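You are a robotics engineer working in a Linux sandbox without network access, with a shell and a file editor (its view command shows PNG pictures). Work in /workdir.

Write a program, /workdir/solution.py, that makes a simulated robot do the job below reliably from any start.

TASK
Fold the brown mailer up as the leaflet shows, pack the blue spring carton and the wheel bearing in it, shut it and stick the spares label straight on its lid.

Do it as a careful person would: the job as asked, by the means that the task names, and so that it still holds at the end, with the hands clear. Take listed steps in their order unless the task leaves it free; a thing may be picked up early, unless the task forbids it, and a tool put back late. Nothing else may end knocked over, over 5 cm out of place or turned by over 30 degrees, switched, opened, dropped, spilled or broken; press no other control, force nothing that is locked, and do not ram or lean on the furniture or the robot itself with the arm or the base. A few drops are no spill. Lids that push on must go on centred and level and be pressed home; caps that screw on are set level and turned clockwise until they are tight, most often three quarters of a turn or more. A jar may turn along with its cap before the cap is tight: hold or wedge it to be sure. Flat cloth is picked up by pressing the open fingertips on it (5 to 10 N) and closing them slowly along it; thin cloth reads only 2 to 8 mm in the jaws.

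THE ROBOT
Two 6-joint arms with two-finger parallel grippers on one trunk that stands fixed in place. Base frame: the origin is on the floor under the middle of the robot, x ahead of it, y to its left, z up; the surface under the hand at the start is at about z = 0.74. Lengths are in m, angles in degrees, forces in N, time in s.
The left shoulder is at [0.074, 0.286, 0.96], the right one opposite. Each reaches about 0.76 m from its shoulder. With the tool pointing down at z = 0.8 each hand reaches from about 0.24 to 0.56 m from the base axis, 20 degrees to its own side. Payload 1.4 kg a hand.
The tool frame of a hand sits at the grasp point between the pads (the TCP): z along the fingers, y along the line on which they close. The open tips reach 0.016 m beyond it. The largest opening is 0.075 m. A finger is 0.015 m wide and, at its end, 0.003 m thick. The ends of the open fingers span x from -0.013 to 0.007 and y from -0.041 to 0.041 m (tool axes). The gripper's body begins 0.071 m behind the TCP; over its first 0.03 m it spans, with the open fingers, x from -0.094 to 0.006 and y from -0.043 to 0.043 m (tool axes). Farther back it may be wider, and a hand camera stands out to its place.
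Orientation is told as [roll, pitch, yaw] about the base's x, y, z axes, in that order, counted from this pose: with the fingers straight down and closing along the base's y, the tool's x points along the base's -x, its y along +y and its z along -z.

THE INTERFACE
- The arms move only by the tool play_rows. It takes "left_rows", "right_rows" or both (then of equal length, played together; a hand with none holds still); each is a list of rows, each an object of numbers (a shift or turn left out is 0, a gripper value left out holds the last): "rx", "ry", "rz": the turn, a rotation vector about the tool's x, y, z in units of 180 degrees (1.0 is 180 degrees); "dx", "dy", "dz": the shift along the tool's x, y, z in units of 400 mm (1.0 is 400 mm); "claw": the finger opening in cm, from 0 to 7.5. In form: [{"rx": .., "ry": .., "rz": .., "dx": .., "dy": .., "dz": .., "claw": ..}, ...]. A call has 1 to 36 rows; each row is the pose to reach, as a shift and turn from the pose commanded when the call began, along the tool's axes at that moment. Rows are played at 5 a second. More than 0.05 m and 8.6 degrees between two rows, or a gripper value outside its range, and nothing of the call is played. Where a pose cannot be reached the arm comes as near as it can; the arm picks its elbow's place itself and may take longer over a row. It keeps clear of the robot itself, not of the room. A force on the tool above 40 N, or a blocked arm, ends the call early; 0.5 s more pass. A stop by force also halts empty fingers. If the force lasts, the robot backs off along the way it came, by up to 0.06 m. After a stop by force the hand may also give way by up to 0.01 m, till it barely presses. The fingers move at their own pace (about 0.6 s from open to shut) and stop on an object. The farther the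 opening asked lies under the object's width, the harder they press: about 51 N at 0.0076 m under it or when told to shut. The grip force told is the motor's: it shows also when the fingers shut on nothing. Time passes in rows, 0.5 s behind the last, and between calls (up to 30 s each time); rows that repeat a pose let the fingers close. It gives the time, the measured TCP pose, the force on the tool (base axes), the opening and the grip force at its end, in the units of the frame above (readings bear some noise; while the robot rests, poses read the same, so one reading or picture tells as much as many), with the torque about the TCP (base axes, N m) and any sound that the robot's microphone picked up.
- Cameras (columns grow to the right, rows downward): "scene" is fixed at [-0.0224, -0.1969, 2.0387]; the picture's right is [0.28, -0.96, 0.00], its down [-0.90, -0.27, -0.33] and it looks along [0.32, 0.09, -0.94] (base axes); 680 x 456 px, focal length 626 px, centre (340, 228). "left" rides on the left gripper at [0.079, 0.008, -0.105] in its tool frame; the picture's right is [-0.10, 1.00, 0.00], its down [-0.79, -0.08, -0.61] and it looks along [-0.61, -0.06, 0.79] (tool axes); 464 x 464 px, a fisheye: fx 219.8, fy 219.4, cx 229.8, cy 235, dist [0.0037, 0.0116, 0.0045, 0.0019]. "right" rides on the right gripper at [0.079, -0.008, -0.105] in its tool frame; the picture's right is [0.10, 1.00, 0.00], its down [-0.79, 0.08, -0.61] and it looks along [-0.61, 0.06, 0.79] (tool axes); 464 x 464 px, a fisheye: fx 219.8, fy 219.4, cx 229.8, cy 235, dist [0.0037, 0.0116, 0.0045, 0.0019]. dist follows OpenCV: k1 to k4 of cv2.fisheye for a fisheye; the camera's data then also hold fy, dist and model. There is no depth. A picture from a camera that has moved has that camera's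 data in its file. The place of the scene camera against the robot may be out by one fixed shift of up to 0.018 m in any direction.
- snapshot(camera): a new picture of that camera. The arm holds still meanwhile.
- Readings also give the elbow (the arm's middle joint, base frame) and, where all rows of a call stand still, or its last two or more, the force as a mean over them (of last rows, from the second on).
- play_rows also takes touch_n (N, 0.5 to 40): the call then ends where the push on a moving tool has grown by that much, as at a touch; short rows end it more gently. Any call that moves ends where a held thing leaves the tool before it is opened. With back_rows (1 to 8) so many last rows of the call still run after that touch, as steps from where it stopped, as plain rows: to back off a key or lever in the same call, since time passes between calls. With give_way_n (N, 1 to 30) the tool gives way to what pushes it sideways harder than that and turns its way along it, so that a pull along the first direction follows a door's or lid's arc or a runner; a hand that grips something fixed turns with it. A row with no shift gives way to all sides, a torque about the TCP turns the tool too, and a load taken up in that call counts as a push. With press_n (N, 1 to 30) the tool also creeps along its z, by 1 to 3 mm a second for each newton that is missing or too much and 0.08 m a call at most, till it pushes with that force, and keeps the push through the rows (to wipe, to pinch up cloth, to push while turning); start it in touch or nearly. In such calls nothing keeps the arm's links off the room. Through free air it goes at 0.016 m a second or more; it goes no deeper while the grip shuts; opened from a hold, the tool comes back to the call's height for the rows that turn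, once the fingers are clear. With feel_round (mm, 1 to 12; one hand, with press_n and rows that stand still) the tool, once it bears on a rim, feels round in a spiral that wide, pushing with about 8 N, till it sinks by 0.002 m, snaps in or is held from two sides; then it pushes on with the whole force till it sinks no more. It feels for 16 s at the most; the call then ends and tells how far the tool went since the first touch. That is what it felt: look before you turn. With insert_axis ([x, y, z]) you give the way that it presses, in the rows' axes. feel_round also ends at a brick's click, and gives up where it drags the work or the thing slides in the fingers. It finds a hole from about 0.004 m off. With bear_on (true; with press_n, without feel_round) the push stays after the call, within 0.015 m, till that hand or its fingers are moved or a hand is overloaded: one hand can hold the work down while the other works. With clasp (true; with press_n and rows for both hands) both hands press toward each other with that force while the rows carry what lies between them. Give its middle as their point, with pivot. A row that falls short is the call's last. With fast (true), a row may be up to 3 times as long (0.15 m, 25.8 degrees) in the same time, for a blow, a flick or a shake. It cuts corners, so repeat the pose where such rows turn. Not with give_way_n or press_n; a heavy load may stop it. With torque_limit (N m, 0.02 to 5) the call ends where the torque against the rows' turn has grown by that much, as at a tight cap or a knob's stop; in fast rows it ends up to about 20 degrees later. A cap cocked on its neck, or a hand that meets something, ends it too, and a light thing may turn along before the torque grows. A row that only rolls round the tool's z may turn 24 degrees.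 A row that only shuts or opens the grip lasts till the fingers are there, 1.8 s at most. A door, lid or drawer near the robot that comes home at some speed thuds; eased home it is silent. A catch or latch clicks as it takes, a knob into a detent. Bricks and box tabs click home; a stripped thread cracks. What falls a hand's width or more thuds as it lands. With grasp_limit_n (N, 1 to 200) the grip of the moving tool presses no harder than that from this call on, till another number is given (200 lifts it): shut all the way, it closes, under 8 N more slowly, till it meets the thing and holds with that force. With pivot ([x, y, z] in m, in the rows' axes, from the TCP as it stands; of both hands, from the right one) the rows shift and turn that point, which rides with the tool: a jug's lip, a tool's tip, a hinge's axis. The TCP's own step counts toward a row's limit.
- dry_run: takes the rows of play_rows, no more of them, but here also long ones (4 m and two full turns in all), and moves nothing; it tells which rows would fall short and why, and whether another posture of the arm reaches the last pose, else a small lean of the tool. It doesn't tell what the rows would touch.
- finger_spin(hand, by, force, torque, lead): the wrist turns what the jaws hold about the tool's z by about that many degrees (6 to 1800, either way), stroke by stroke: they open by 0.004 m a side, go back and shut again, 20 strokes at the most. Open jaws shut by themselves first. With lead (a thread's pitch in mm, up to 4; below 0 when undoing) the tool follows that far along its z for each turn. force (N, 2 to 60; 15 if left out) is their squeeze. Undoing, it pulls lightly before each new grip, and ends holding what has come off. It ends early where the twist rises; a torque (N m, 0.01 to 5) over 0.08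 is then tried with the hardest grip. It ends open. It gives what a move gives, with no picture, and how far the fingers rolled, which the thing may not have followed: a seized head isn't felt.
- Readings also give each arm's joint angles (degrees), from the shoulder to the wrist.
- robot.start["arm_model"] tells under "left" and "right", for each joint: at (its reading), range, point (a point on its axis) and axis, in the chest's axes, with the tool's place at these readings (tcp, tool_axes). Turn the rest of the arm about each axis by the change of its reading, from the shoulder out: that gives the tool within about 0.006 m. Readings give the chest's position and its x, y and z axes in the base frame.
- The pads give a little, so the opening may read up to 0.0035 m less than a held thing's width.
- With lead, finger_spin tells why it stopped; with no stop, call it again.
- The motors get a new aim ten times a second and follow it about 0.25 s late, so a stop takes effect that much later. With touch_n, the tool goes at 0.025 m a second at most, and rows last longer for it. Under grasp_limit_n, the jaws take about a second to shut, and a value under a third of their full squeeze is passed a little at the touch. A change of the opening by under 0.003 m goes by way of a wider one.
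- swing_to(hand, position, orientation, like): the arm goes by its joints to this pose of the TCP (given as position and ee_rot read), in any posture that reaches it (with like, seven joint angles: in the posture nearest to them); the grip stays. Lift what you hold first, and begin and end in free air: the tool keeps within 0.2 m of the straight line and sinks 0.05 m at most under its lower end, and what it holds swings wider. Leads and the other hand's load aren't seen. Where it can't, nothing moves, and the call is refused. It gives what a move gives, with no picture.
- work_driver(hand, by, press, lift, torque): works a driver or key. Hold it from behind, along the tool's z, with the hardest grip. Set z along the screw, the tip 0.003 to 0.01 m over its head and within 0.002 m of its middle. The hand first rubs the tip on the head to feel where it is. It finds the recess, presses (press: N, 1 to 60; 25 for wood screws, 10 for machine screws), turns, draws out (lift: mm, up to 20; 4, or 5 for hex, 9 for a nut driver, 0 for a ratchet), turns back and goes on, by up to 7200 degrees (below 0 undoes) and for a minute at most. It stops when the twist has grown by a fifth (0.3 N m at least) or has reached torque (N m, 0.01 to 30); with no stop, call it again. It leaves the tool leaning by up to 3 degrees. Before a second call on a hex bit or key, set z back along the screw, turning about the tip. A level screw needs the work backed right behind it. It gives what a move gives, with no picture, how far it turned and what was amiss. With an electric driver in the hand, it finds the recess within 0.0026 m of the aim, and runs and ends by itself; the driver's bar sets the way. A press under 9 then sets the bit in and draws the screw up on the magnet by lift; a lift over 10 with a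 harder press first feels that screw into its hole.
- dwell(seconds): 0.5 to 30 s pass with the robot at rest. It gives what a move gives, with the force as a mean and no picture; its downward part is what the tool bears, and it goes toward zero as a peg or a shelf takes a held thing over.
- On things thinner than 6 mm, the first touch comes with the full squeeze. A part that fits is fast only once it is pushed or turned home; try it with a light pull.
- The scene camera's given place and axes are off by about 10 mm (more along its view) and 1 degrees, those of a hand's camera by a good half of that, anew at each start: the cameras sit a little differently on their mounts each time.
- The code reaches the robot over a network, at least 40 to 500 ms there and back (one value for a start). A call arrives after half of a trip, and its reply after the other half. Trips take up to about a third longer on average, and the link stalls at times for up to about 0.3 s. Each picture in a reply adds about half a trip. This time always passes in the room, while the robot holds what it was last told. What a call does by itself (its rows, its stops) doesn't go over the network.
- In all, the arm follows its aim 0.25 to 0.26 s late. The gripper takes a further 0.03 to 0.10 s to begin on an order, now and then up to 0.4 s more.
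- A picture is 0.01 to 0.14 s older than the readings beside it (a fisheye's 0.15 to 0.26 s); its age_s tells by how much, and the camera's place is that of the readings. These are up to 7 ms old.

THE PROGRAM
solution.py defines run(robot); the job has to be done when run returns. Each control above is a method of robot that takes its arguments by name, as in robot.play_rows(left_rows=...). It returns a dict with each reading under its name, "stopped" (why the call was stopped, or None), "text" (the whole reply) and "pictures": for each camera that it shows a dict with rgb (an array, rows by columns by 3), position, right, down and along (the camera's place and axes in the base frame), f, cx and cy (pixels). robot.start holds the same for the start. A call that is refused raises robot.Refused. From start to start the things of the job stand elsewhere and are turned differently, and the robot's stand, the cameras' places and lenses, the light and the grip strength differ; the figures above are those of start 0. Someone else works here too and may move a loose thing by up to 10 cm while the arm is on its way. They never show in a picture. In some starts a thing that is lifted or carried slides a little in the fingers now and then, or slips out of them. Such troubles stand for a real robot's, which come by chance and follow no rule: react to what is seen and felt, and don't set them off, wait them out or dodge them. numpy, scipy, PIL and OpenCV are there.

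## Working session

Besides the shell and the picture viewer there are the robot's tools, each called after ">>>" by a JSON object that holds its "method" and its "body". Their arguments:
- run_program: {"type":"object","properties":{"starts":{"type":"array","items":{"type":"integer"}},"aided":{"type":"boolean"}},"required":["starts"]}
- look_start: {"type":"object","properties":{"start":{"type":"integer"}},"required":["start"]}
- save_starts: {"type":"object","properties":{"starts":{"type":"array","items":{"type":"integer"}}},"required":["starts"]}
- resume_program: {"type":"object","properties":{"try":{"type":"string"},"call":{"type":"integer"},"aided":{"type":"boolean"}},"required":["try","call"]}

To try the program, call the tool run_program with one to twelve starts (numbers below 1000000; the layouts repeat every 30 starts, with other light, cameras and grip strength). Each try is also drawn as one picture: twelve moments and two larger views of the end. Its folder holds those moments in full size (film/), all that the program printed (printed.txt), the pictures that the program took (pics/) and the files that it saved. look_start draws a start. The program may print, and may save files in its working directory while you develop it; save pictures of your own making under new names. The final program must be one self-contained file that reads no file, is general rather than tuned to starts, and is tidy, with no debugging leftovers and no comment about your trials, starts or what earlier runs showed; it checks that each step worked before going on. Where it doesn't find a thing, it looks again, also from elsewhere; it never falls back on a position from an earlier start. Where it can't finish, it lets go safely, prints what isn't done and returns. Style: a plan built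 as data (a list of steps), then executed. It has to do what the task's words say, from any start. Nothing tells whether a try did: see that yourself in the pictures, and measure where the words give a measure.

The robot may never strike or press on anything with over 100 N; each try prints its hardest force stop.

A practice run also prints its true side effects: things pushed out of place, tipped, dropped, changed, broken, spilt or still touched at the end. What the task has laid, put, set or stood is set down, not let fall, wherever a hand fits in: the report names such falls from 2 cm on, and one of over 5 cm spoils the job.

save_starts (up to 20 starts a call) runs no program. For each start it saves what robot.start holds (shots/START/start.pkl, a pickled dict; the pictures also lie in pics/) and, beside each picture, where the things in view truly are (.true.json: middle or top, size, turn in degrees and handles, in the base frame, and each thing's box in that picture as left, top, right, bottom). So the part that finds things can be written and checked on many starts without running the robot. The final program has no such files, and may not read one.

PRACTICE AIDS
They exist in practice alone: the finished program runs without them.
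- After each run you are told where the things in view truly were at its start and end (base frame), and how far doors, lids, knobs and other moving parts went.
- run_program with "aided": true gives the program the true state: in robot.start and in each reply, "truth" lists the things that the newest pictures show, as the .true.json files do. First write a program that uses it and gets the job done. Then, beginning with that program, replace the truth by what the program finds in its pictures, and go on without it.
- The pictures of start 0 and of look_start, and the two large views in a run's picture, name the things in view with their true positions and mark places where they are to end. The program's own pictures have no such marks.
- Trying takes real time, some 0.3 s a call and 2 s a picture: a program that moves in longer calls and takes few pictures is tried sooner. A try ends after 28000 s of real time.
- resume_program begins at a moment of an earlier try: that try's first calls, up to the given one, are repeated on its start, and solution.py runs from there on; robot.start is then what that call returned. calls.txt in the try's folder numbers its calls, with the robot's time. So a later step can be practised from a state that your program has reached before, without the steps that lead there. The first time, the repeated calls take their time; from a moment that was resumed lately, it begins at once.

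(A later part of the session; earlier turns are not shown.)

>>> {"method": "run_program", "body": {"starts": [424,425,426,427,428,429,449,479,444,453,517,519]}}

```text
start 424: the program ran to its end; ended at 1052 s after 501 calls; force stops 0; side effects: none; picture: runs/078_start424/film.png
truly, at the start (base frame, m): brown mailer middle [0.447, -0.015, 0.741], turned 70.0 degrees; blue spring carton middle [0.565, 0.283, 0.749], turned -110.0 degrees; brown mailer inside top [0.443, -0.014, 0.743], turned 70.0 degrees; wheel bearing middle [0.454, 0.325, 0.748], turned -176.0 degrees; spares label middle [0.384, -0.357, 0.815], turned -53.0 degrees; brown mailer left back ear middle [0.328, -0.094, 0.741], turned to 0.0 degrees (shut 90.0, open 0.0); brown mailer left lid wing middle [0.251, -0.054, 0.741], turned to 0.0 degrees (shut 90.0, open 0.0); brown mailer left outer wall middle [0.405, -0.131, 0.741], turned to -0.0 degrees (shut 90.0, open 0.0); brown mailer left wall top middle [0.394, -0.162, 0.741], turned to 0.0 degrees (shut 90.0, open 0.0); brown mailer back wall middle [0.366, 0.014, 0.741], turned to -0.0 degrees (shut 90.0, open 0.0); brown mailer left inner wall middle [0.383, -0.192, 0.741], turned to 0.0 degrees (shut 90.0, open 0.0); brown mailer lid middle [0.287, 0.043, 0.741], turned to -0.0 degrees (shut 90.0, open 0.0); brown mailer right lid wing middle [0.322, 0.141, 0.741], turned to 0.0 degrees (shut 90.0, open 0.0); brown mailer left front ear middle [0.487, -0.152, 0.741], turned to -0.0 degrees (shut 90.0, open 0.0); brown mailer right back ear middle [0.407, 0.121, 0.741], turned to 0.0 degrees (shut 90.0, open 0.0); brown mailer tuck flap middle [0.211, 0.07, 0.741], turned to -0.0 degrees (shut 90.0, open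 0.0)
truly, at the end (base frame, m): brown mailer middle [0.436, 0.048, 0.741], turned -83.0 degrees; spares label middle [0.435, 0.032, 0.8], turned -82.0 degrees; label feeder middle [0.414, -0.334, 0.777], turned -53.0 degrees; brown mailer left wall top middle [0.425, 0.138, 0.801], turned to 81.1 degrees (shut 90.0, open 0.0); brown mailer left outer wall middle [0.425, 0.141, 0.771], turned to 89.6 degrees (shut 90.0, open 0.0); brown mailer left inner wall middle [0.426, 0.134, 0.773], turned to 98.1 degrees (shut 90.0, open 0.0); brown mailer left lid wing middle [0.427, 0.125, 0.777], turned to 103.1 degrees (shut 90.0, open 0.0)
truly, parts that move: brown mailer left back ear turns from 90 (shut) to 0 (open) degrees: 0 at the start, -5.7 to 171.9 on the way, 89.5 at the end; brown mailer left lid wing turns from 90 (shut) to 0 (open) degrees: 0 at the start, 0 to 172 on the way, 103.1 at the end; brown mailer left outer wall turns from 90 (shut) to 0 (open) degrees: -0 at the start, -0.2 to 90.6 on the way, 89.6 at the end; brown mailer left wall top turns from 90 (shut) to 0 (open) degrees: 0 at the start, -0.1 to 98.8 on the way, 81.1 at the end; brown mailer back wall turns from 90 (shut) to 0 (open) degrees: -0 at the start, -0.1 to 138.5 on the way, 91.3 at the end; brown mailer left inner wall turns from 90 (shut) to 0 (open) degrees: 0 at the start, -0.1 to 109.2 on the way, 98.1 at the end; brown mailer lid turns from 90 (shut) to 0 (open) degrees: -0 at the start, -2.1 to 91.1 on the way, 91.1 at the end; brown mailer right lid wing turns from 90 (shut) to 0 (open) degrees: 0 at the start, 0 to 168.2 on the way, 100.9 at the end
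find the things
get the carton out of the way
get the bearing out of the way
push the blank within reach
pick the tuck flap up
draw the blank to where there is room
pick the front wall up
stand the front wall up
stand the back wall up
bring the right side within reach
fold the right front ear in
fold the right back ear in
crease the right side
roll the right wall over the ears
click the right wall's tabs home
bring the left side within reach
fold the left front ear in
fold the left back ear in
crease the left side
roll the left wall over the ears
click the left wall's tabs home
bring the mailer to where it can be shut
pack the carton
pack the bearing
see that both lie in the mailer
fold the lid's left wing in
bend the tuck flap
fold the lid's right wing in
shut the lid
take the label
lay the label on the lid
press the label down
see that the label sits straight
The mailer is packed, shut and labelled.

start 425: the program ran to its end; ended at 1121 s after 476 calls; force stops 0; side effects: none; picture: runs/078_start425/film.png
truly, at the start (base frame, m): brown mailer middle [0.385, 0.005, 0.741], turned 9.0 degrees; blue spring carton middle [0.534, 0.252, 0.749], turned 119.0 degrees; brown mailer inside top [0.384, 0.008, 0.743], turned 9.0 degrees; wheel bearing middle [0.501, 0.423, 0.748], turned -44.0 degrees; spares label middle [0.414, -0.232, 0.815], turned -107.0 degrees; brown mailer tuck flap middle [0.345, 0.253, 0.741], turned to -0.0 degrees (shut 90.0, open 0.0); brown mailer left front ear middle [0.285, -0.097, 0.741], turned to -0.0 degrees (shut 90.0, open 0.0); brown mailer left outer wall middle [0.263, -0.015, 0.741], turned to -0.0 degrees (shut 90.0, open 0.0); brown mailer left wall top middle [0.231, -0.02, 0.741], turned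 to -0.0 degrees (shut 90.0, open 0.0); brown mailer lid middle [0.357, 0.173, 0.741], turned to -0.0 degrees (shut 90.0, open 0.0); brown mailer left inner wall middle [0.199, -0.025, 0.741], turned to -0.0 degrees (shut 90.0, open 0.0); brown mailer front wall middle [0.398, -0.08, 0.741], turned to 0.0 degrees (shut 90.0, open 0.0); brown mailer left lid wing middle [0.255, 0.157, 0.741], turned to 0.0 degrees (shut 90.0, open 0.0); brown mailer right lid wing middle [0.46, 0.19, 0.741], turned to 0.0 degrees (shut 90.0, open 0.0); brown mailer left back ear middle [0.258, 0.07, 0.741], turned to 0.0 degrees (shut 90.0, open 0.0); brown mailer back wall middle [0.371, 0.09, 0.741], turned to -0.0 degrees (shut 90.0, open 0.0)
truly, at the end (base frame, m): brown mailer middle [0.439, 0.039, 0.741], turned -86.0 degrees; spares label middle [0.44, 0.021, 0.8], turned -80.0 degrees; label feeder middle [0.45, -0.243, 0.777], turned -107.0 degrees; brown mailer left wall top middle [0.432, 0.129, 0.801], turned to 82.3 degrees (shut 90.0, open 0.0); brown mailer left outer wall middle [0.432, 0.132, 0.771], turned to 89.6 degrees (shut 90.0, open 0.0); brown mailer left inner wall middle [0.433, 0.125, 0.772], turned to 96.9 degrees (shut 90.0, open 0.0); brown mailer left back ear middle [0.463, 0.131, 0.769], turned to 89.5 degrees (shut 90.0, open 0.0); brown mailer left lid wing middle [0.434, 0.116, 0.777], turned to 103.2 degrees (shut 90.0, open 0.0)
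truly, parts that move: brown mailer tuck flap turns from 90 (shut) to 0 (open) degrees: -0 at the start, -0 to 115.7 on the way, 88.4 at the end; brown mailer left front ear turns from 90 (shut) to 0 (open) degrees: -0 at the start, -20.1 to 167.6 on the way, 89.5 at the end; brown mailer left outer wall turns from 90 (shut) to 0 (open) degrees: -0 at the start, -0 to 90.6 on the way, 89.6 at the end; brown mailer left wall top turns from 90 (shut) to 0 (open) degrees: -0 at the start, -0 to 97.8 on the way, 82.3 at the end; brown mailer lid turns from 90 (shut) to 0 (open) degrees: -0 at the start, -1.3 to 91.1 on the way, 91.1 at the end; brown mailer left inner wall turns from 90 (shut) to 0 (open) degrees: -0 at the start, -0 to 110.3 on the way, 96.9 at the end; brown mailer front wall turns from 90 (shut) to 0 (open) degrees: 0 at the start, 0 to 145.2 on the way, 86.2 at the end; brown mailer left lid wing turns from 90 (shut) to 0 (open) degrees: 0 at the start, 0 to 172 on the way, 103.2 at the end
find the things
get the carton out of the way
get the bearing out of the way
pick the tuck flap up
draw the blank to where there is room
pick the front wall up
stand the front wall up
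stand the back wall up
bring the right side within reach
fold the right front ear in
fold the right back ear in
crease the right side
roll the right wall over the ears
click the right wall's tabs home
bring the left side within reach
fold the left front ear in
fold the left back ear in
crease the left side
roll the left wall over the ears
click the left wall's tabs home
bring the mailer to where it can be shut
pack the carton
pack the bearing
Trouble while trying to pack the bearing: the bearing has moved
pack the bearing
see that both lie in the mailer
fold the lid's left wing in
bend the tuck flap
fold the lid's right wing in
shut the lid
take the label
lay the label on the lid
press the label down
see that the label sits straight
The mailer is packed, shut and labelled.

start 426: the program ran to its end; ended at 999 s after 493 calls; force stops 0; side effects: none; picture: runs/078_start426/film.png
truly, at the start (base frame, m): brown mailer middle [0.339, 0.018, 0.741], turned -71.0 degrees; blue spring carton middle [0.558, 0.348, 0.749], turned -138.0 degrees; brown mailer inside top [0.343, 0.019, 0.743], turned -71.0 degrees; wheel bearing middle [0.311, 0.313, 0.748], turned -58.0 degrees; spares label middle [0.387, -0.388, 0.815], turned -65.0 degrees; brown mailer right front ear middle [0.295, -0.118, 0.741], turned to -0.0 degrees (shut 90.0, open 0.0); brown mailer front wall middle [0.258, -0.01, 0.741], turned to 0.0 degrees (shut 90.0, open 0.0); brown mailer right outer wall middle [0.378, -0.099, 0.741], turned to -0.0 degrees (shut 90.0, open 0.0); brown mailer right wall top middle [0.389, -0.13, 0.741], turned to 0.0 degrees (shut 90.0, open 0.0); brown mailer right inner wall middle [0.399, -0.161, 0.741], turned to 0.0 degrees (shut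 90.0, open 0.0); brown mailer left front ear middle [0.222, 0.1, 0.741], turned to -0.0 degrees (shut 90.0, open 0.0); brown mailer right back ear middle [0.456, -0.064, 0.741], turned to 0.0 degrees (shut 90.0, open 0.0); brown mailer back wall middle [0.421, 0.045, 0.741], turned to -0.0 degrees (shut 90.0, open 0.0); brown mailer left outer wall middle [0.3, 0.134, 0.741], turned to -0.0 degrees (shut 90.0, open 0.0); brown mailer left wall top middle [0.289, 0.166, 0.741], turned to 0.0 degrees (shut 90.0, open 0.0); brown mailer left back ear middle [0.383, 0.154, 0.741], turned to 0.0 degrees (shut 90.0, open 0.0)
truly, at the end (base frame, m): spares label middle [0.435, 0.011, 0.8], turned -79.0 degrees; label feeder middle [0.422, -0.372, 0.777], turned -65.0 degrees; brown mailer left wall top middle [0.412, 0.124, 0.801], turned to 82.2 degrees (shut 90.0, open 0.0); brown mailer left outer wall middle [0.411, 0.127, 0.771], turned to 89.6 degrees (shut 90.0, open 0.0); brown mailer left back ear middle [0.442, 0.13, 0.769], turned to 89.5 degrees (shut 90.0, open 0.0); brown mailer left inner wall middle [0.412, 0.12, 0.772], turned to 97.0 degrees (shut 90.0, open 0.0); brown mailer left lid wing middle [0.415, 0.112, 0.777], turned to 100.5 degrees (shut 90.0, open 0.0)
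truly, parts that move: brown mailer right front ear turns from 90 (shut) to 0 (open) degrees: -0 at the start, -18.6 to 162.6 on the way, 89.5 at the end; brown mailer front wall turns from 90 (shut) to 0 (open) degrees: 0 at the start, 0 to 144.6 on the way, 86.5 at the end; brown mailer right outer wall turns from 90 (shut) to 0 (open) degrees: -0 at the start, -0 to 90.6 on the way, 89.6 at the end; brown mailer right wall top turns from 90 (shut) to 0 (open) degrees: 0 at the start, 0 to 98.3 on the way, 81.5 at the end; brown mailer right inner wall turns from 90 (shut) to 0 (open) degrees: 0 at the start, 0 to 110.7 on the way, 97.7 at the end; brown mailer left front ear turns from 90 (shut) to 0 (open) degrees: -0 at the start, -18.6 to 171.3 on the way, 89.5 at the end; brown mailer right back ear turns from 90 (shut) to 0 (open) degrees: 0 at the start, -1.2 to 172 on the way, 89.5 at the end; brown mailer back wall turns from 90 (shut) to 0 (open) degrees: -0 at the start, -0.1 to 138.4 on the way, 91.3 at the end
find the things
get the carton out of the way
get the bearing out of the way
push the blank within reach
pick the tuck flap up
draw the blank to where there is room
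pick the front wall up
stand the front wall up
stand the back wall up
bring the right side within reach
fold the right front ear in
fold the right back ear in
crease the right side
roll the right wall over the ears
click the right wall's tabs home
bring the left side within reach
fold the left front ear in
fold the left back ear in
crease the left side
roll the left wall over the ears
click the left wall's tabs home
bring the mailer to where it can be shut
pack the carton
pack the bearing
see that both lie in the mailer
fold the lid's left wing in
bend the tuck flap
fold the lid's right wing in
shut the lid
take the label
lay the label on the lid
press the label down
see that the label sits straight
The mailer is packed, shut and labelled.

start 427: the program ran to its end; ended at 1014 s after 497 calls; force stops 0; side effects: none; picture: runs/078_start427/film.png
truly, at the start (base frame, m): brown mailer middle [0.351, -0.006, 0.741], turned -97.0 degrees; blue spring carton middle [0.571, 0.159, 0.749], turned 171.0 degrees; brown mailer inside top [0.355, -0.006, 0.743], turned -97.0 degrees; wheel bearing middle [0.435, 0.274, 0.748], turned -52.0 degrees; spares label middle [0.488, -0.368, 0.815], turned -75.0 degrees; brown mailer right outer wall middle [0.336, -0.128, 0.741], turned to -0.0 degrees (shut 90.0, open 0.0); brown mailer right wall top middle [0.332, -0.161, 0.741], turned to 0.0 degrees (shut 90.0, open 0.0); brown mailer right front ear middle [0.253, -0.11, 0.741], turned to -0.0 degrees (shut 90.0, open 0.0); brown mailer right inner wall middle [0.328, -0.193, 0.741], turned to 0.0 degrees (shut 90.0, open 0.0); brown mailer right back ear middle [0.421, -0.13, 0.741], turned to 0.0 degrees (shut 90.0, open 0.0); brown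 mailer front wall middle [0.266, 0.004, 0.741], turned to 0.0 degrees (shut 90.0, open 0.0); brown mailer back wall middle [0.437, -0.016, 0.741], turned to -0.0 degrees (shut 90.0, open 0.0); brown mailer left front ear middle [0.281, 0.118, 0.741], turned to -0.0 degrees (shut 90.0, open 0.0); brown mailer left wall top middle [0.37, 0.149, 0.741], turned to 0.0 degrees (shut 90.0, open 0.0); brown mailer left inner wall middle [0.374, 0.181, 0.741], turned to 0.0 degrees (shut 90.0, open 0.0); brown mailer left outer wall middle [0.366, 0.116, 0.741], turned to -0.0 degrees (shut 90.0, open 0.0)
truly, at the end (base frame, m): brown mailer middle [0.449, 0.02, 0.741], turned -78.0 degrees; spares label middle [0.455, 0.006, 0.8], turned -79.0 degrees; label feeder middle [0.525, -0.358, 0.777], turned -75.0 degrees; brown mailer left wall top middle [0.429, 0.108, 0.801], turned to 83.6 degrees (shut 90.0, open 0.0); brown mailer left outer wall middle [0.428, 0.111, 0.771], turned to 89.6 degrees (shut 90.0, open 0.0); brown mailer left inner wall middle [0.43, 0.104, 0.772], turned to 95.7 degrees (shut 90.0, open 0.0); brown mailer left lid wing middle [0.432, 0.097, 0.777], turned to 99.2 degrees (shut 90.0, open 0.0)
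truly, parts that move: brown mailer right outer wall turns from 90 (shut) to 0 (open) degrees: -0 at the start, -0 to 90.5 on the way, 89.6 at the end; brown mailer right wall top turns from 90 (shut) to 0 (open) degrees: 0 at the start, 0 to 98.6 on the way, 81.3 at the end; brown mailer right front ear turns from 90 (shut) to 0 (open) degrees: -0 at the start, -20.2 to 162.8 on the way, 89.5 at the end; brown mailer right inner wall turns from 90 (shut) to 0 (open) degrees: 0 at the start, 0 to 111.4 on the way, 97.9 at the end; brown mailer right back ear turns from 90 (shut) to 0 (open) degrees: 0 at the start, -1.1 to 172 on the way, 89.5 at the end; brown mailer front wall turns from 90 (shut) to 0 (open) degrees: 0 at the start, 0 to 145.2 on the way, 86.5 at the end; brown mailer back wall turns from 90 (shut) to 0 (open) degrees: -0 at the start, -0.1 to 138.7 on the way, 91.3 at the end; brown mailer left front ear turns from 90 (shut) to 0 (open) degrees: -0 at the start, -20.2 to 171.1 on the way, 89.5 at the end
find the things
get the carton out of the way
get the bearing out of the way
push the blank within reach
pick the tuck flap up
draw the blank to where there is room
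pick the front wall up
stand the front wall up
stand the back wall up
bring the right side within reach
fold the right front ear in
fold the right back ear in
crease the right side
roll the right wall over the ears
click the right wall's tabs home
bring the left side within reach
fold the left front ear in
fold the left back ear in
crease the left side
roll the left wall over the ears
click the left wall's tabs home
bring the mailer to where it can be shut
pack the carton
pack the bearing
see that both lie in the mailer
fold the lid's left wing in
bend the tuck flap
fold the lid's right wing in
shut the lid
take the label
lay the label on the lid
press the label down
see that the label sits straight
The mailer is packed, shut and labelled.

start 428: the program ran to its end; ended at 1321 s after 528 calls; force stops 0; side effects: none; picture: runs/078_start428/film.png
truly, at the start (base frame, m): brown mailer middle [0.431, -0.037, 0.741], turned -127.0 degrees; blue spring carton middle [0.473, 0.418, 0.749], turned 137.0 degrees; brown mailer inside top [0.434, -0.039, 0.743], turned -127.0 degrees; wheel bearing middle [0.531, 0.242, 0.748], turned 0.0 degrees; spares label middle [0.563, -0.333, 0.815], turned -93.0 degrees; brown mailer right inner wall middle [0.319, -0.188, 0.741], turned to 0.0 degrees (shut 90.0, open 0.0); brown mailer right wall top middle [0.338, -0.162, 0.741], turned to 0.0 degrees (shut 90.0, open 0.0); brown mailer right back ear middle [0.431, -0.179, 0.741], turned to 0.0 degrees (shut 90.0, open 0.0); brown mailer right outer wall middle [0.358, -0.135, 0.741], turned to -0.0 degrees (shut 90.0, open 0.0); label feeder middle [0.601, -0.335, 0.777], turned -93.0 degrees; brown mailer right lid wing middle [0.507, -0.222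, 0.741], turned to 0.0 degrees (shut 90.0, open 0.0)
truly, at the end (base frame, m): brown mailer middle [0.446, 0.027, 0.741], turned -86.0 degrees; spares label middle [0.441, 0.007, 0.8], turned -86.0 degrees; label feeder middle [0.601, -0.335, 0.777], turned -93.0 degrees; brown mailer left wall top middle [0.44, 0.117, 0.801], turned to 81.4 degrees (shut 90.0, open 0.0); brown mailer left outer wall middle [0.44, 0.12, 0.771], turned to 89.6 degrees (shut 90.0, open 0.0); brown mailer left inner wall middle [0.44, 0.113, 0.773], turned to 97.8 degrees (shut 90.0, open 0.0); brown mailer left back ear middle [0.471, 0.119, 0.769], turned to 89.5 degrees (shut 90.0, open 0.0); brown mailer left lid wing middle [0.441, 0.105, 0.777], turned to 98.3 degrees (shut 90.0, open 0.0)
truly, parts that move: brown mailer right inner wall turns from 90 (shut) to 0 (open) degrees: 0 at the start, 0 to 110.6 on the way, 97.5 at the end; brown mailer right wall top turns from 90 (shut) to 0 (open) degrees: 0 at the start, -0.1 to 98.6 on the way, 81.7 at the end; brown mailer right back ear turns from 90 (shut) to 0 (open) degrees: 0 at the start, -1.3 to 172 on the way, 89.5 at the end; brown mailer right outer wall turns from 90 (shut) to 0 (open) degrees: -0 at the start, -0 to 90.6 on the way, 89.6 at the end; brown mailer right lid wing turns from 90 (shut) to 0 (open) degrees: 0 at the start, 0 to 170.4 on the way, 100.4 at the end; brown mailer left front ear turns from 90 (shut) to 0 (open) degrees: -0 at the start, -21.1 to 171 on the way, 89.5 at the end; brown mailer left outer wall turns from 90 (shut) to 0 (open) degrees: -0 at the start, -0 to 90.6 on the way, 89.6 at the end; brown mailer left wall top turns from 90 (shut) to 0 (open) degrees: 0 at the start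, 0 to 98.7 on the way, 81.4 at the end
find the things
get the carton out of the way
Trouble while trying to get the carton out of the way: the carton isn't in the hand
get the carton out of the way
get the bearing out of the way
push the blank within reach
pick the tuck flap up
draw the blank to where there is room
pick the front wall up
stand the front wall up
stand the back wall up
bring the right side within reach
fold the right front ear in
fold the right back ear in
crease the right side
roll the right wall over the ears
click the right wall's tabs home
bring the left side within reach
fold the left front ear in
fold the left back ear in
crease the left side
roll the left wall over the ears
click the left wall's tabs home
bring the mailer to where it can be shut
pack the carton
pack the bearing
see that both lie in the mailer
fold the lid's left wing in
bend the tuck flap
fold the lid's right wing in
shut the lid
take the label
lay the label on the lid
press the label down
see that the label sits straight
The mailer is packed, shut and labelled.

start 429: the program ran to its end; ended at 1128 s after 520 calls; force stops 0; side effects: none; picture: runs/078_start429/film.png
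truly, at the start (base frame, m): brown mailer middle [0.329, -0.11, 0.741], turned -37.0 degrees; blue spring carton middle [0.454, 0.275, 0.749], turned -46.0 degrees; brown mailer inside top [0.332, -0.107, 0.743], turned -37.0 degrees; wheel bearing middle [0.304, 0.254, 0.748], turned -67.0 degrees; spares label middle [0.293, -0.425, 0.815], turned -98.0 degrees; brown mailer left lid wing middle [0.35, 0.089, 0.741], turned to 0.0 degrees (shut 90.0, open 0.0); brown mailer left back ear middle [0.289, 0.027, 0.741], turned to 0.0 degrees (shut 90.0, open 0.0); brown mailer lid middle [0.432, 0.026, 0.741], turned to -0.0 degrees (shut 90.0, open 0.0); brown mailer right front ear middle [0.37, -0.247, 0.741], turned to -0.0 degrees (shut 90.0, open 0.0); brown mailer back wall middle [0.381, -0.041, 0.741], turned to -0.0 degrees (shut 90.0, open 0.0); brown mailer front wall middle [0.277, -0.178, 0.741], turned to 0.0 degrees (shut 90.0, open 0.0); brown mailer left outer wall middle [0.231, -0.036, 0.741], turned to -0.0 degrees (shut 90.0, open 0.0); brown mailer tuck flap middle [0.481, 0.091, 0.741], turned to -0.0 degrees (shut 90.0, open 0.0); brown mailer left wall top middle [0.205, -0.016, 0.741], turned to -0.0 degrees (shut 90.0, open 0.0); brown mailer right outer wall middle [0.427, -0.184, 0.741], turned to -0.0 degrees (shut 90.0, open 0.0); brown mailer left inner wall middle [0.179, 0.004, 0.741], turned to 0.0 degrees (shut 90.0, open 0.0)
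truly, at the end (base frame, m): brown mailer middle [0.429, 0.047, 0.741], turned -77.0 degrees; spares label middle [0.431, 0.033, 0.8], turned -75.0 degrees; label feeder middle [0.337, -0.397, 0.777], turned -115.0 degrees; brown mailer left wall top middle [0.409, 0.135, 0.801], turned to 83.3 degrees (shut 90.0, open 0.0); brown mailer left outer wall middle [0.408, 0.138, 0.771], turned to 89.5 degrees (shut 90.0, open 0.0); brown mailer left back ear middle [0.44, 0.142, 0.77], turned to 89.5 degrees (shut 90.0, open 0.0); brown mailer left inner wall middle [0.41, 0.131, 0.772], turned to 95.9 degrees (shut 90.0, open 0.0); brown mailer left lid wing middle [0.413, 0.124, 0.777], turned to 98.2 degrees (shut 90.0, open 0.0)
truly, parts that move: brown mailer left lid wing turns from 90 (shut) to 0 (open) degrees: 0 at the start, 0 to 163.8 on the way, 98.2 at the end; brown mailer left back ear turns from 90 (shut) to 0 (open) degrees: 0 at the start, -4.4 to 171.9 on the way, 89.5 at the end; brown mailer lid turns from 90 (shut) to 0 (open) degrees: -0 at the start, -2.1 to 92.5 on the way, 92.4 at the end; brown mailer right front ear turns from 90 (shut) to 0 (open) degrees: -0 at the start, -17.2 to 167.3 on the way, 89.5 at the end; brown mailer back wall turns from 90 (shut) to 0 (open) degrees: -0 at the start, -0.1 to 137.6 on the way, 90 at the end; brown mailer front wall turns from 90 (shut) to 0 (open) degrees: 0 at the start, -0.1 to 144.1 on the way, 86.3 at the end; brown mailer left outer wall turns from 90 (shut) to 0 (open) degrees: -0 at the start, -0 to 90.6 on the way, 89.5 at the end; brown mailer tuck flap turns from 90 (shut) to 0 (open) degrees: -0 at the start, -0 to 116 on the way, 86.9 at the end
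find the things
get the carton out of the way
get the bearing out of the way
push the blank within reach
pick the tuck flap up
draw the blank to where there is room
pick the front wall up
stand the front wall up
stand the back wall up
bring the right side within reach
fold the right front ear in
fold the right back ear in
crease the right side
roll the right wall over the ears
click the right wall's tabs home
bring the left side within reach
fold the left front ear in
fold the left back ear in
crease the left side
roll the left wall over the ears
click the left wall's tabs home
turn the feeder till a hand can take its label
bring the mailer to where it can be shut
pack the carton
pack the bearing
see that both lie in the mailer
fold the lid's left wing in
bend the tuck flap
fold the lid's right wing in
shut the lid
take the label
lay the label on the lid
press the label down
see that the label sits straight
The mailer is packed, shut and labelled.

start 449: the program ran to its end; ended at 1134 s after 498 calls; force stops 0; side effects: none; picture: runs/078_start449/film.png
truly, at the start (base frame, m): brown mailer middle [0.319, 0.033, 0.741], turned -117.0 degrees; blue spring carton middle [0.515, 0.166, 0.749], turned 53.0 degrees; brown mailer inside top [0.323, 0.031, 0.743], turned -117.0 degrees; wheel bearing middle [0.366, 0.274, 0.748], turned 159.0 degrees; spares label middle [0.437, -0.383, 0.815], turned -115.0 degrees; brown mailer left front ear middle [0.296, 0.174, 0.741], turned to -0.0 degrees (shut 90.0, open 0.0); brown mailer left outer wall middle [0.375, 0.142, 0.741], turned to -0.0 degrees (shut 90.0, open 0.0); brown mailer front wall middle [0.243, 0.072, 0.741], turned to 0.0 degrees (shut 90.0, open 0.0); brown mailer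 left wall top middle [0.39, 0.171, 0.741], turned to 0.0 degrees (shut 90.0, open 0.0); brown mailer left inner wall middle [0.405, 0.2, 0.741], turned to 0.0 degrees (shut 90.0, open 0.0); brown mailer left back ear middle [0.447, 0.096, 0.741], turned to 0.0 degrees (shut 90.0, open 0.0); brown mailer back wall middle [0.396, -0.007, 0.741], turned to -0.0 degrees (shut 90.0, open 0.0); brown mailer right wall top middle [0.248, -0.106, 0.741], turned to 0.0 degrees (shut 90.0, open 0.0); brown mailer right outer wall middle [0.263, -0.077, 0.741], turned to -0.0 degrees (shut 90.0, open 0.0); brown mailer right inner wall middle [0.233, -0.134, 0.741], turned to 0.0 degrees (shut 90.0, open 0.0); brown mailer right front ear middle [0.191, -0.03, 0.741], turned to -0.0 degrees (shut 90.0, open 0.0)
truly, at the end (base frame, m): brown mailer middle [0.434, 0.033, 0.741], turned -79.0 degrees; spares label middle [0.436, 0.017, 0.8], turned -78.0 degrees; label feeder middle [0.471, -0.399, 0.777], turned -115.0 degrees; brown mailer left wall top middle [0.418, 0.121, 0.801], turned to 81.3 degrees (shut 90.0, open 0.0); brown mailer left outer wall middle [0.417, 0.125, 0.771], turned to 89.6 degrees (shut 90.0, open 0.0); brown mailer left inner wall middle [0.418, 0.118, 0.773], turned to 98.0 degrees (shut 90.0, open 0.0); brown mailer left back ear middle [0.448, 0.127, 0.769], turned to 89.5 degrees (shut 90.0, open 0.0); brown mailer left lid wing middle [0.42, 0.11, 0.777], turned to 98.0 degrees (shut 90.0, open 0.0)
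truly, parts that move: brown mailer left front ear turns from 90 (shut) to 0 (open) degrees: -0 at the start, -20.5 to 171.8 on the way, 89.5 at the end; brown mailer left outer wall turns from 90 (shut) to 0 (open) degrees: -0 at the start, -0 to 90.6 on the way, 89.6 at the end; brown mailer front wall turns from 90 (shut) to 0 (open) degrees: 0 at the start, 0 to 145.3 on the way, 87.3 at the end; brown mailer left wall top turns from 90 (shut) to 0 (open) degrees: 0 at the start, -0.1 to 98.9 on the way, 81.3 at the end; brown mailer left inner wall turns from 90 (shut) to 0 (open) degrees: 0 at the start, 0 to 108.1 on the way, 98 at the end; brown mailer left back ear turns from 90 (shut) to 0 (open) degrees: 0 at the start, -6.6 to 172 on the way, 89.5 at the end; brown mailer back wall turns from 90 (shut) to 0 (open) degrees: -0 at the start, -0.1 to 139 on the way, 91.3 at the end; brown mailer right wall top turns from 90 (shut) to 0 (open) degrees: 0 at the start, -0.1 to 98.2 on the way, 79.9 at the end
find the things
get the carton out of the way
get the bearing out of the way
push the blank within reach
pick the tuck flap up
draw the blank to where there is room
pick the front wall up
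stand the front wall up
stand the back wall up
bring the right side within reach
fold the right front ear in
fold the right back ear in
crease the right side
roll the right wall over the ears
click the right wall's tabs home
bring the left side within reach
fold the left front ear in
fold the left back ear in
crease the left side
roll the left wall over the ears
click the left wall's tabs home
bring the mailer to where it can be shut
pack the carton
pack the bearing
Trouble while trying to pack the bearing: the bearing has moved
pack the bearing
see that both lie in the mailer
fold the lid's left wing in
bend the tuck flap
fold the lid's right wing in
shut the lid
take the label
lay the label on the lid
press the label down
see that the label sits straight
The mailer is packed, shut and labelled.

start 479: the program ran to its end; ended at 1149 s after 519 calls; force stops 0; side effects: none; picture: runs/078_start479/film.png
truly, at the start (base frame, m): brown mailer middle [0.319, 0.033, 0.741], turned -117.0 degrees; blue spring carton middle [0.515, 0.166, 0.749], turned 53.0 degrees; brown mailer inside top [0.323, 0.031, 0.743], turned -117.0 degrees; wheel bearing middle [0.366, 0.274, 0.748], turned 159.0 degrees; spares label middle [0.437, -0.383, 0.815], turned -115.0 degrees; brown mailer right back ear middle [0.342, -0.108, 0.741], turned to 0.0 degrees (shut 90.0, open 0.0); brown mailer right wall top middle [0.248, -0.106, 0.741], turned to 0.0 degrees (shut 90.0, open 0.0); brown mailer right outer wall middle [0.263, -0.077, 0.741], turned to -0.0 degrees (shut 90.0, open 0.0); brown mailer right inner wall middle [0.233, -0.134, 0.741], turned to 0.0 degrees (shut 90.0, open 0.0); brown mailer left front ear middle [0.296, 0.174, 0.741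], turned to -0.0 degrees (shut 90.0, open 0.0); brown mailer right lid wing middle [0.424, -0.138, 0.741], turned to 0.0 degrees (shut 90.0, open 0.0); brown mailer left outer wall middle [0.375, 0.142, 0.741], turned to -0.0 degrees (shut 90.0, open 0.0); brown mailer front wall middle [0.243, 0.072, 0.741], turned to 0.0 degrees (shut 90.0, open 0.0); brown mailer left wall top middle [0.39, 0.171, 0.741], turned to 0.0 degrees (shut 90.0, open 0.0); brown mailer back wall middle [0.396, -0.007, 0.741], turned to -0.0 degrees (shut 90.0, open 0.0); brown mailer right front ear middle [0.191, -0.03, 0.741], turned to -0.0 degrees (shut 90.0, open 0.0)
truly, at the end (base frame, m): brown mailer middle [0.429, 0.04, 0.741], turned -84.0 degrees; spares label middle [0.429, 0.023, 0.8], turned -83.0 degrees; brown mailer left wall top middle [0.42, 0.129, 0.801], turned to 81.4 degrees (shut 90.0, open 0.0); brown mailer left outer wall middle [0.42, 0.133, 0.771], turned to 89.6 degrees (shut 90.0, open 0.0); brown mailer left inner wall middle [0.421, 0.126, 0.773], turned to 97.8 degrees (shut 90.0, open 0.0); brown mailer left back ear middle [0.451, 0.132, 0.769], turned to 89.5 degrees (shut 90.0, open 0.0); brown mailer left lid wing middle [0.422, 0.118, 0.777], turned to 98.7 degrees (shut 90.0, open 0.0)
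truly, parts that move: brown mailer right back ear turns from 90 (shut) to 0 (open) degrees: 0 at the start, -1.2 to 172 on the way, 89.5 at the end; brown mailer right wall top turns from 90 (shut) to 0 (open) degrees: 0 at the start, -0.1 to 98.3 on the way, 81.3 at the end; brown mailer right outer wall turns from 90 (shut) to 0 (open) degrees: -0 at the start, -0 to 90.6 on the way, 89.6 at the end; brown mailer right inner wall turns from 90 (shut) to 0 (open) degrees: 0 at the start, 0 to 111.3 on the way, 97.9 at the end; brown mailer left front ear turns from 90 (shut) to 0 (open) degrees: -0 at the start, -16.5 to 169.8 on the way, 89.5 at the end; brown mailer right lid wing turns from 90 (shut) to 0 (open) degrees: 0 at the start, 0 to 169 on the way, 100.8 at the end; brown mailer left outer wall turns from 90 (shut) to 0 (open) degrees: -0 at the start, -0.1 to 90.7 on the way, 89.6 at the end; brown mailer front wall turns from 90 (shut) to 0 (open) degrees: 0 at the start, 0 to 143.8 on the way, 85.7 at the end
find the things
get the carton out of the way
get the bearing out of the way
push the blank within reach
pick the tuck flap up
draw the blank to where there is room
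pick the front wall up
stand the front wall up
stand the back wall up
bring the right side within reach
fold the right front ear in
fold the right back ear in
crease the right side
roll the right wall over the ears
click the right wall's tabs home
bring the left side within reach
fold the left front ear in
fold the left back ear in
crease the left side
roll the left wall over the ears
click the left wall's tabs home
bring the mailer to where it can be shut
pack the carton
pack the bearing
see that both lie in the mailer
fold the lid's left wing in
bend the tuck flap
fold the lid's right wing in
shut the lid
take the label
lay the label on the lid
press the label down
see that the label sits straight
The mailer is packed, shut and labelled.

start 444: the program ran to its end; ended at 1267 s after 525 calls; force stops 0; side effects: none; picture: runs/078_start444/film.png
truly, at the start (base frame, m): brown mailer middle [0.497, -0.021, 0.741], turned 144.0 degrees; blue spring carton middle [0.611, 0.383, 0.749], turned 150.0 degrees; brown mailer inside top [0.495, -0.024, 0.743], turned 144.0 degrees; wheel bearing middle [0.513, 0.194, 0.748], turned 139.0 degrees; spares label middle [0.478, -0.434, 0.815], turned -51.0 degrees; brown mailer right lid wing middle [0.313, -0.098, 0.741], turned to 0.0 degrees (shut 90.0, open 0.0); brown mailer right back ear middle [0.355, -0.021, 0.741], turned to 0.0 degrees (shut 90.0, open 0.0); brown mailer lid middle [0.397, -0.158, 0.741], turned to -0.0 degrees (shut 90.0, open 0.0); brown mailer back wall middle [0.447, -0.09, 0.741], turned to -0.0 degrees (shut 90.0, open 0.0); brown mailer tuck flap middle [0.349, -0.223, 0.741], turned to -0.0 degrees (shut 90.0, open 0.0); brown mailer right outer wall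 middle [0.398, 0.052, 0.741], turned to -0.0 degrees (shut 90.0, open 0.0); brown mailer right wall top middle [0.372, 0.071, 0.741], turned to 0.0 degrees (shut 90.0, open 0.0); brown mailer right inner wall middle [0.346, 0.09, 0.741], turned to 0.0 degrees (shut 90.0, open 0.0); brown mailer left lid wing middle [0.48, -0.22, 0.741], turned to 0.0 degrees (shut 90.0, open 0.0); brown mailer left back ear middle [0.54, -0.157, 0.741], turned to 0.0 degrees (shut 90.0, open 0.0); brown mailer right front ear middle [0.455, 0.115, 0.741], turned to -0.0 degrees (shut 90.0, open 0.0)
truly, at the end (base frame, m): brown mailer middle [0.428, 0.034, 0.741], turned -75.0 degrees; spares label middle [0.432, 0.009, 0.8], turned -75.0 degrees; label feeder middle [0.507, -0.411, 0.777], turned -51.0 degrees; brown mailer left wall top middle [0.405, 0.121, 0.801], turned to 81.5 degrees (shut 90.0, open 0.0); brown mailer left outer wall middle [0.404, 0.125, 0.771], turned to 89.6 degrees (shut 90.0, open 0.0); brown mailer left back ear middle [0.435, 0.129, 0.769], turned to 89.5 degrees (shut 90.0, open 0.0); brown mailer left inner wall middle [0.406, 0.118, 0.773], turned to 97.7 degrees (shut 90.0, open 0.0); brown mailer left lid wing middle [0.408, 0.11, 0.777], turned to 99.9 degrees (shut 90.0, open 0.0)
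truly, parts that move: brown mailer right lid wing turns from 90 (shut) to 0 (open) degrees: 0 at the start, 0 to 171.1 on the way, 97.5 at the end; brown mailer right back ear turns from 90 (shut) to 0 (open) degrees: 0 at the start, -1.1 to 172 on the way, 89.5 at the end; brown mailer lid turns from 90 (shut) to 0 (open) degrees: -0 at the start, -1.3 to 91.1 on the way, 91.1 at the end; brown mailer back wall turns from 90 (shut) to 0 (open) degrees: -0 at the start, -0.3 to 139.2 on the way, 91.3 at the end; brown mailer tuck flap turns from 90 (shut) to 0 (open) degrees: -0 at the start, -2 to 116.1 on the way, 88.4 at the end; brown mailer right outer wall turns from 90 (shut) to 0 (open) degrees: -0 at the start, -0.1 to 90.7 on the way, 89.6 at the end; brown mailer right wall top turns from 90 (shut) to 0 (open) degrees: 0 at the start, 0 to 98.3 on the way, 82.5 at the end; brown mailer right inner wall turns from 90 (shut) to 0 (open) degrees: 0 at the start, 0 to 110.8 on the way, 96.7 at the end
find the things
get the carton out of the way
get the bearing out of the way
Trouble while trying to get the bearing out of the way: the bearing has moved
get the bearing out of the way
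push the blank within reach
pick the tuck flap up
draw the blank to where there is room
pick the front wall up
stand the front wall up
stand the back wall up
bring the right side within reach
fold the right front ear in
fold the right back ear in
crease the right side
roll the right wall over the ears
click the right wall's tabs home
bring the left side within reach
fold the left front ear in
fold the left back ear in
crease the left side
roll the left wall over the ears
click the left wall's tabs home
bring the mailer to where it can be shut
pack the carton
pack the bearing
see that both lie in the mailer
fold the lid's left wing in
bend the tuck flap
fold the lid's right wing in
shut the lid
take the label
lay the label on the lid
press the label down
see that the label sits straight
The mailer is packed, shut and labelled.

start 453: the program ran to its end; ended at 1107 s after 533 calls; force stops 0; side effects: none; picture: runs/078_start453/film.png
truly, at the start (base frame, m): brown mailer middle [0.396, 0.046, 0.741], turned 172.0 degrees; blue spring carton middle [0.258, 0.419, 0.749], turned -56.0 degrees; brown mailer inside top [0.396, 0.042, 0.743], turned 172.0 degrees; wheel bearing middle [0.378, 0.259, 0.748], turned 40.0 degrees; spares label middle [0.47, -0.313, 0.815], turned -59.0 degrees; brown mailer right front ear middle [0.295, 0.146, 0.741], turned to -0.0 degrees (shut 90.0, open 0.0); brown mailer front wall middle [0.409, 0.13, 0.741], turned to 0.0 degrees (shut 90.0, open 0.0); brown mailer right outer wall middle [0.275, 0.063, 0.741], turned to -0.0 degrees (shut 90.0, open 0.0); label feeder middle [0.503, -0.294, 0.777], turned -59.0 degrees; brown mailer right wall top middle [0.242, 0.068, 0.741], turned to -0.0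 degrees (shut 90.0, open 0.0); brown mailer right inner wall middle [0.21, 0.073, 0.741], turned to 0.0 degrees (shut 90.0, open 0.0); brown mailer left front ear middle [0.522, 0.113, 0.741], turned to -0.0 degrees (shut 90.0, open 0.0); brown mailer tuck flap middle [0.36, -0.203, 0.741], turned to -0.0 degrees (shut 90.0, open 0.0); brown mailer right back ear middle [0.27, -0.021, 0.741], turned to 0.0 degrees (shut 90.0, open 0.0); brown mailer back wall middle [0.384, -0.04, 0.741], turned to -0.0 degrees (shut 90.0, open 0.0); brown mailer left outer wall middle [0.518, 0.028, 0.741], turned to -0.0 degrees (shut 90.0, open 0.0)
truly, at the end (base frame, m): brown mailer middle [0.415, 0.051, 0.741], turned -77.0 degrees; spares label middle [0.421, 0.031, 0.8], turned -76.0 degrees; label feeder middle [0.503, -0.294, 0.777], turned -59.0 degrees; brown mailer left wall top middle [0.396, 0.139, 0.801], turned to 81.0 degrees (shut 90.0, open 0.0); brown mailer left outer wall middle [0.395, 0.142, 0.771], turned to 89.6 degrees (shut 90.0, open 0.0); brown mailer left inner wall middle [0.397, 0.135, 0.773], turned to 98.2 degrees (shut 90.0, open 0.0); brown mailer left lid wing middle [0.399, 0.127, 0.777], turned to 99.0 degrees (shut 90.0, open 0.0)
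truly, parts that move: brown mailer right front ear turns from 90 (shut) to 0 (open) degrees: -0 at the start, -23.5 to 163.4 on the way, 89.8 at the end; brown mailer front wall turns from 90 (shut) to 0 (open) degrees: 0 at the start, 0 to 146.5 on the way, 86.3 at the end; brown mailer right outer wall turns from 90 (shut) to 0 (open) degrees: -0 at the start, -0 to 90.6 on the way, 89.6 at the end; brown mailer right wall top turns from 90 (shut) to 0 (open) degrees: -0 at the start, -0.1 to 98.2 on the way, 82.6 at the end; brown mailer right inner wall turns from 90 (shut) to 0 (open) degrees: 0 at the start, 0 to 110.2 on the way, 96.6 at the end; brown mailer left front ear turns from 90 (shut) to 0 (open) degrees: -0 at the start, -23.5 to 172 on the way, 89.5 at the end; brown mailer tuck flap turns from 90 (shut) to 0 (open) degrees: -0 at the start, -1.2 to 116.2 on the way, 88.2 at the end; brown mailer right back ear turns from 90 (shut) to 0 (open) degrees: 0 at the start, -1.2 to 172 on the way, 89.5 at the end
find the things
get the carton out of the way
get the bearing out of the way
push the blank within reach
pick the tuck flap up
draw the blank to where there is room
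pick the front wall up
stand the front wall up
stand the back wall up
bring the right side within reach
fold the right front ear in
fold the right back ear in
crease the right side
roll the right wall over the ears
click the right wall's tabs home
bring the left side within reach
fold the left front ear in
fold the left back ear in
crease the left side
roll the left wall over the ears
click the left wall's tabs home
bring the mailer to where it can be shut
pack the carton
pack the bearing
see that both lie in the mailer
fold the lid's left wing in
bend the tuck flap
fold the lid's right wing in
shut the lid
take the label
lay the label on the lid
press the label down
see that the label sits straight
The mailer is packed, shut and labelled.

start 517: the program ran to its end; ended at 1166 s after 500 calls; force stops 0; side effects: none; picture: runs/078_start517/film.png
truly, at the start (base frame, m): brown mailer middle [0.351, -0.006, 0.741], turned -97.0 degrees; blue spring carton middle [0.571, 0.159, 0.749], turned 171.0 degrees; brown mailer inside top [0.355, -0.006, 0.743], turned -97.0 degrees; wheel bearing middle [0.435, 0.274, 0.748], turned -52.0 degrees; spares label middle [0.488, -0.368, 0.815], turned -75.0 degrees; brown mailer left front ear middle [0.281, 0.118, 0.741], turned to -0.0 degrees (shut 90.0, open 0.0); brown mailer right outer wall middle [0.336, -0.128, 0.741], turned to -0.0 degrees (shut 90.0, open 0.0); brown mailer right wall top middle [0.332, -0.161, 0.741], turned to 0.0 degrees (shut 90.0, open 0.0); brown mailer right front ear middle [0.253, -0.11, 0.741], turned to -0.0 degrees (shut 90.0, open 0.0); brown mailer right inner wall middle [0.328, -0.193, 0.741], turned to 0.0 degrees (shut 90.0, open 0.0); brown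 mailer front wall middle [0.266, 0.004, 0.741], turned to 0.0 degrees (shut 90.0, open 0.0); brown mailer left outer wall middle [0.366, 0.116, 0.741], turned to -0.0 degrees (shut 90.0, open 0.0); brown mailer right back ear middle [0.421, -0.13, 0.741], turned to 0.0 degrees (shut 90.0, open 0.0); brown mailer left wall top middle [0.37, 0.149, 0.741], turned to 0.0 degrees (shut 90.0, open 0.0); brown mailer left inner wall middle [0.374, 0.181, 0.741], turned to 0.0 degrees (shut 90.0, open 0.0); brown mailer back wall middle [0.437, -0.016, 0.741], turned to -0.0 degrees (shut 90.0, open 0.0)
truly, at the end (base frame, m): brown mailer middle [0.458, 0.022, 0.741], turned -74.0 degrees; spares label middle [0.462, 0.005, 0.8], turned -74.0 degrees; label feeder middle [0.524, -0.358, 0.777], turned -75.0 degrees; brown mailer left wall top middle [0.432, 0.109, 0.801], turned to 81.3 degrees (shut 90.0, open 0.0); brown mailer left outer wall middle [0.432, 0.112, 0.771], turned to 89.6 degrees (shut 90.0, open 0.0); brown mailer left inner wall middle [0.434, 0.105, 0.773], turned to 97.9 degrees (shut 90.0, open 0.0); brown mailer left lid wing middle [0.436, 0.098, 0.777], turned to 98.4 degrees (shut 90.0, open 0.0)
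truly, parts that move: brown mailer left front ear turns from 90 (shut) to 0 (open) degrees: -0 at the start, -16.9 to 170.3 on the way, 89.5 at the end; brown mailer right outer wall turns from 90 (shut) to 0 (open) degrees: -0 at the start, -0 to 90.7 on the way, 89.6 at the end; brown mailer right wall top turns from 90 (shut) to 0 (open) degrees: 0 at the start, -0.1 to 97.7 on the way, 81.2 at the end; brown mailer right front ear turns from 90 (shut) to 0 (open) degrees: -0 at the start, -16.9 to 163.5 on the way, 89.5 at the end; brown mailer right inner wall turns from 90 (shut) to 0 (open) degrees: 0 at the start, 0 to 109.7 on the way, 98.1 at the end; brown mailer front wall turns from 90 (shut) to 0 (open) degrees: 0 at the start, 0 to 144 on the way, 85.8 at the end; brown mailer left outer wall turns from 90 (shut) to 0 (open) degrees: -0 at the start, -0 to 90.7 on the way, 89.6 at the end; brown mailer right back ear turns from 90 (shut) to 0 (open) degrees: 0 at the start, -1.1 to 171.8 on the way, 89.5 at the end
find the things
get the carton out of the way
get the bearing out of the way
push the blank within reach
pick the tuck flap up
draw the blank to where there is room
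pick the front wall up
stand the front wall up
stand the back wall up
bring the right side within reach
fold the right front ear in
fold the right back ear in
crease the right side
roll the right wall over the ears
click the right wall's tabs home
bring the left side within reach
fold the left front ear in
fold the left back ear in
crease the left side
roll the left wall over the ears
click the left wall's tabs home
bring the mailer to where it can be shut
pack the carton
pack the bearing
see that both lie in the mailer
fold the lid's left wing in
bend the tuck flap
fold the lid's right wing in
shut the lid
take the label
lay the label on the lid
press the label down
see that the label sits straight
The mailer is packed, shut and labelled.

start 519: the program ran to its end; ended at 1087 s after 520 calls; force stops 0; side effects: none; picture: runs/078_start519/film.png
truly, at the start (base frame, m): brown mailer middle [0.329, -0.11, 0.741], turned -37.0 degrees; blue spring carton middle [0.454, 0.275, 0.749], turned -46.0 degrees; brown mailer inside top [0.332, -0.107, 0.743], turned -37.0 degrees; wheel bearing middle [0.304, 0.254, 0.748], turned -67.0 degrees; spares label middle [0.293, -0.425, 0.815], turned -98.0 degrees; brown mailer left lid wing middle [0.35, 0.089, 0.741], turned to 0.0 degrees (shut 90.0, open 0.0); brown mailer left back ear middle [0.289, 0.027, 0.741], turned to 0.0 degrees (shut 90.0, open 0.0); brown mailer lid middle [0.432, 0.026, 0.741], turned to -0.0 degrees (shut 90.0, open 0.0); brown mailer back wall middle [0.381, -0.041, 0.741], turned to -0.0 degrees (shut 90.0, open 0.0); brown mailer right front ear middle [0.37, -0.247, 0.741], turned to -0.0 degrees (shut 90.0, open 0.0); brown mailer left outer wall middle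 [0.231, -0.036, 0.741], turned to -0.0 degrees (shut 90.0, open 0.0); brown mailer left wall top middle [0.205, -0.016, 0.741], turned to -0.0 degrees (shut 90.0, open 0.0); brown mailer front wall middle [0.277, -0.178, 0.741], turned to 0.0 degrees (shut 90.0, open 0.0); brown mailer tuck flap middle [0.481, 0.091, 0.741], turned to -0.0 degrees (shut 90.0, open 0.0); brown mailer left inner wall middle [0.179, 0.004, 0.741], turned to 0.0 degrees (shut 90.0, open 0.0); brown mailer right outer wall middle [0.427, -0.184, 0.741], turned to -0.0 degrees (shut 90.0, open 0.0)
truly, at the end (base frame, m): brown mailer middle [0.425, 0.036, 0.741], turned -83.0 degrees; spares label middle [0.425, 0.024, 0.8], turned -80.0 degrees; label feeder middle [0.338, -0.396, 0.777], turned -115.0 degrees; brown mailer left wall top middle [0.415, 0.126, 0.801], turned to 80.8 degrees (shut 90.0, open 0.0); brown mailer left outer wall middle [0.414, 0.129, 0.771], turned to 89.6 degrees (shut 90.0, open 0.0); brown mailer left inner wall middle [0.415, 0.122, 0.773], turned to 98.4 degrees (shut 90.0, open 0.0); brown mailer left back ear middle [0.446, 0.129, 0.769], turned to 89.5 degrees (shut 90.0, open 0.0); brown mailer left lid wing middle [0.417, 0.113, 0.777], turned to 102.9 degrees (shut 90.0, open 0.0)
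truly, parts that move: brown mailer left lid wing turns from 90 (shut) to 0 (open) degrees: 0 at the start, 0 to 172 on the way, 102.9 at the end; brown mailer left back ear turns from 90 (shut) to 0 (open) degrees: 0 at the start, -4.8 to 171.9 on the way, 89.5 at the end; brown mailer lid turns from 90 (shut) to 0 (open) degrees: -0 at the start, -1.7 to 91.1 on the way, 91.1 at the end; brown mailer back wall turns from 90 (shut) to 0 (open) degrees: -0 at the start, -0.1 to 137.9 on the way, 91.3 at the end; brown mailer right front ear turns from 90 (shut) to 0 (open) degrees: -0 at the start, -20.1 to 168.2 on the way, 89.5 at the end; brown mailer left outer wall turns from 90 (shut) to 0 (open) degrees: -0 at the start, -0 to 90.6 on the way, 89.6 at the end; brown mailer left wall top turns from 90 (shut) to 0 (open) degrees: -0 at the start, -0 to 98.4 on the way, 80.8 at the end; brown mailer front wall turns from 90 (shut) to 0 (open) degrees: 0 at the start, -0.1 to 145.2 on the way, 86.1 at the end
find the things
get the carton out of the way
get the bearing out of the way
Trouble while trying to get the bearing out of the way: the bearing isn't in the hand
get the bearing out of the way
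push the blank within reach
pick the tuck flap up
draw the blank to where there is room
pick the front wall up
stand the front wall up
stand the back wall up
bring the right side within reach
fold the right front ear in
fold the right back ear in
crease the right side
roll the right wall over the ears
click the right wall's tabs home
bring the left side within reach
fold the left front ear in
fold the left back ear in
crease the left side
roll the left wall over the ears
click the left wall's tabs home
turn the feeder till a hand can take its label
bring the mailer to where it can be shut
pack the carton
pack the bearing
see that both lie in the mailer
fold the lid's left wing in
bend the tuck flap
fold the lid's right wing in
shut the lid
take the label
lay the label on the lid
press the label down
see that the label sits straight
The mailer is packed, shut and labelled.
```

```bash
cd /workdir && python ends.py 078 && cat ends.py && grep -n "sits straight" -n solution.py
```

```text
"""close-ups of contents and of the end: python ends.py 076"""
import sys,glob,json,os,numpy as np,cv2
from PIL import Image
def crop(p,S=215):
    j=json.load(open(p[:-4]+'.json')); im=np.array(Image.open(p).convert('RGB'))
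    d=np.array([.43,.03,.78])-j['position']; z=d@j['along']; u,v=j['cx']+j['f']*(d@j['right'])/z,j['cy']+j['f']*(d@j['down'])/z; r=j['f']*.135/z
    k=S/2/r; return cv2.warpAffine(im,np.array([[k,0,S/2-k*u],[0,k,S/2-k*v]]),(S,S),flags=cv2.INTER_CUBIC)
def blue(c):
    c=c[50:165,50:165].astype(int); return ((c[...,2]>c[...,0]+30)).sum()
T=[]
for d in sorted(glob.glob('runs/%s_start*'%sys.argv[1])):
    P=sorted(glob.glob(d+'/pics/*_scene.png')); C=[crop(p) for p in P]
    k=max([i for i,c in enumerate(C) if blue(c)>150] or [0])
    t=np.hstack([C[k],C[-1]]); cv2.putText(t,d.split('start')[1],(3,16),0,.55,(255,0,0),2); T.append(t)
while len(T)%3: T.append(T[0]*0)
Image.fromarray(np.vstack([np.hstack(T[i:i+3]) for i in range(0,len(T),3)])).save('v/a.png')
3007:     Step("see that the label sits straight", (Job.inspect_label,), (Job.is_finished, "inspection"))],
```

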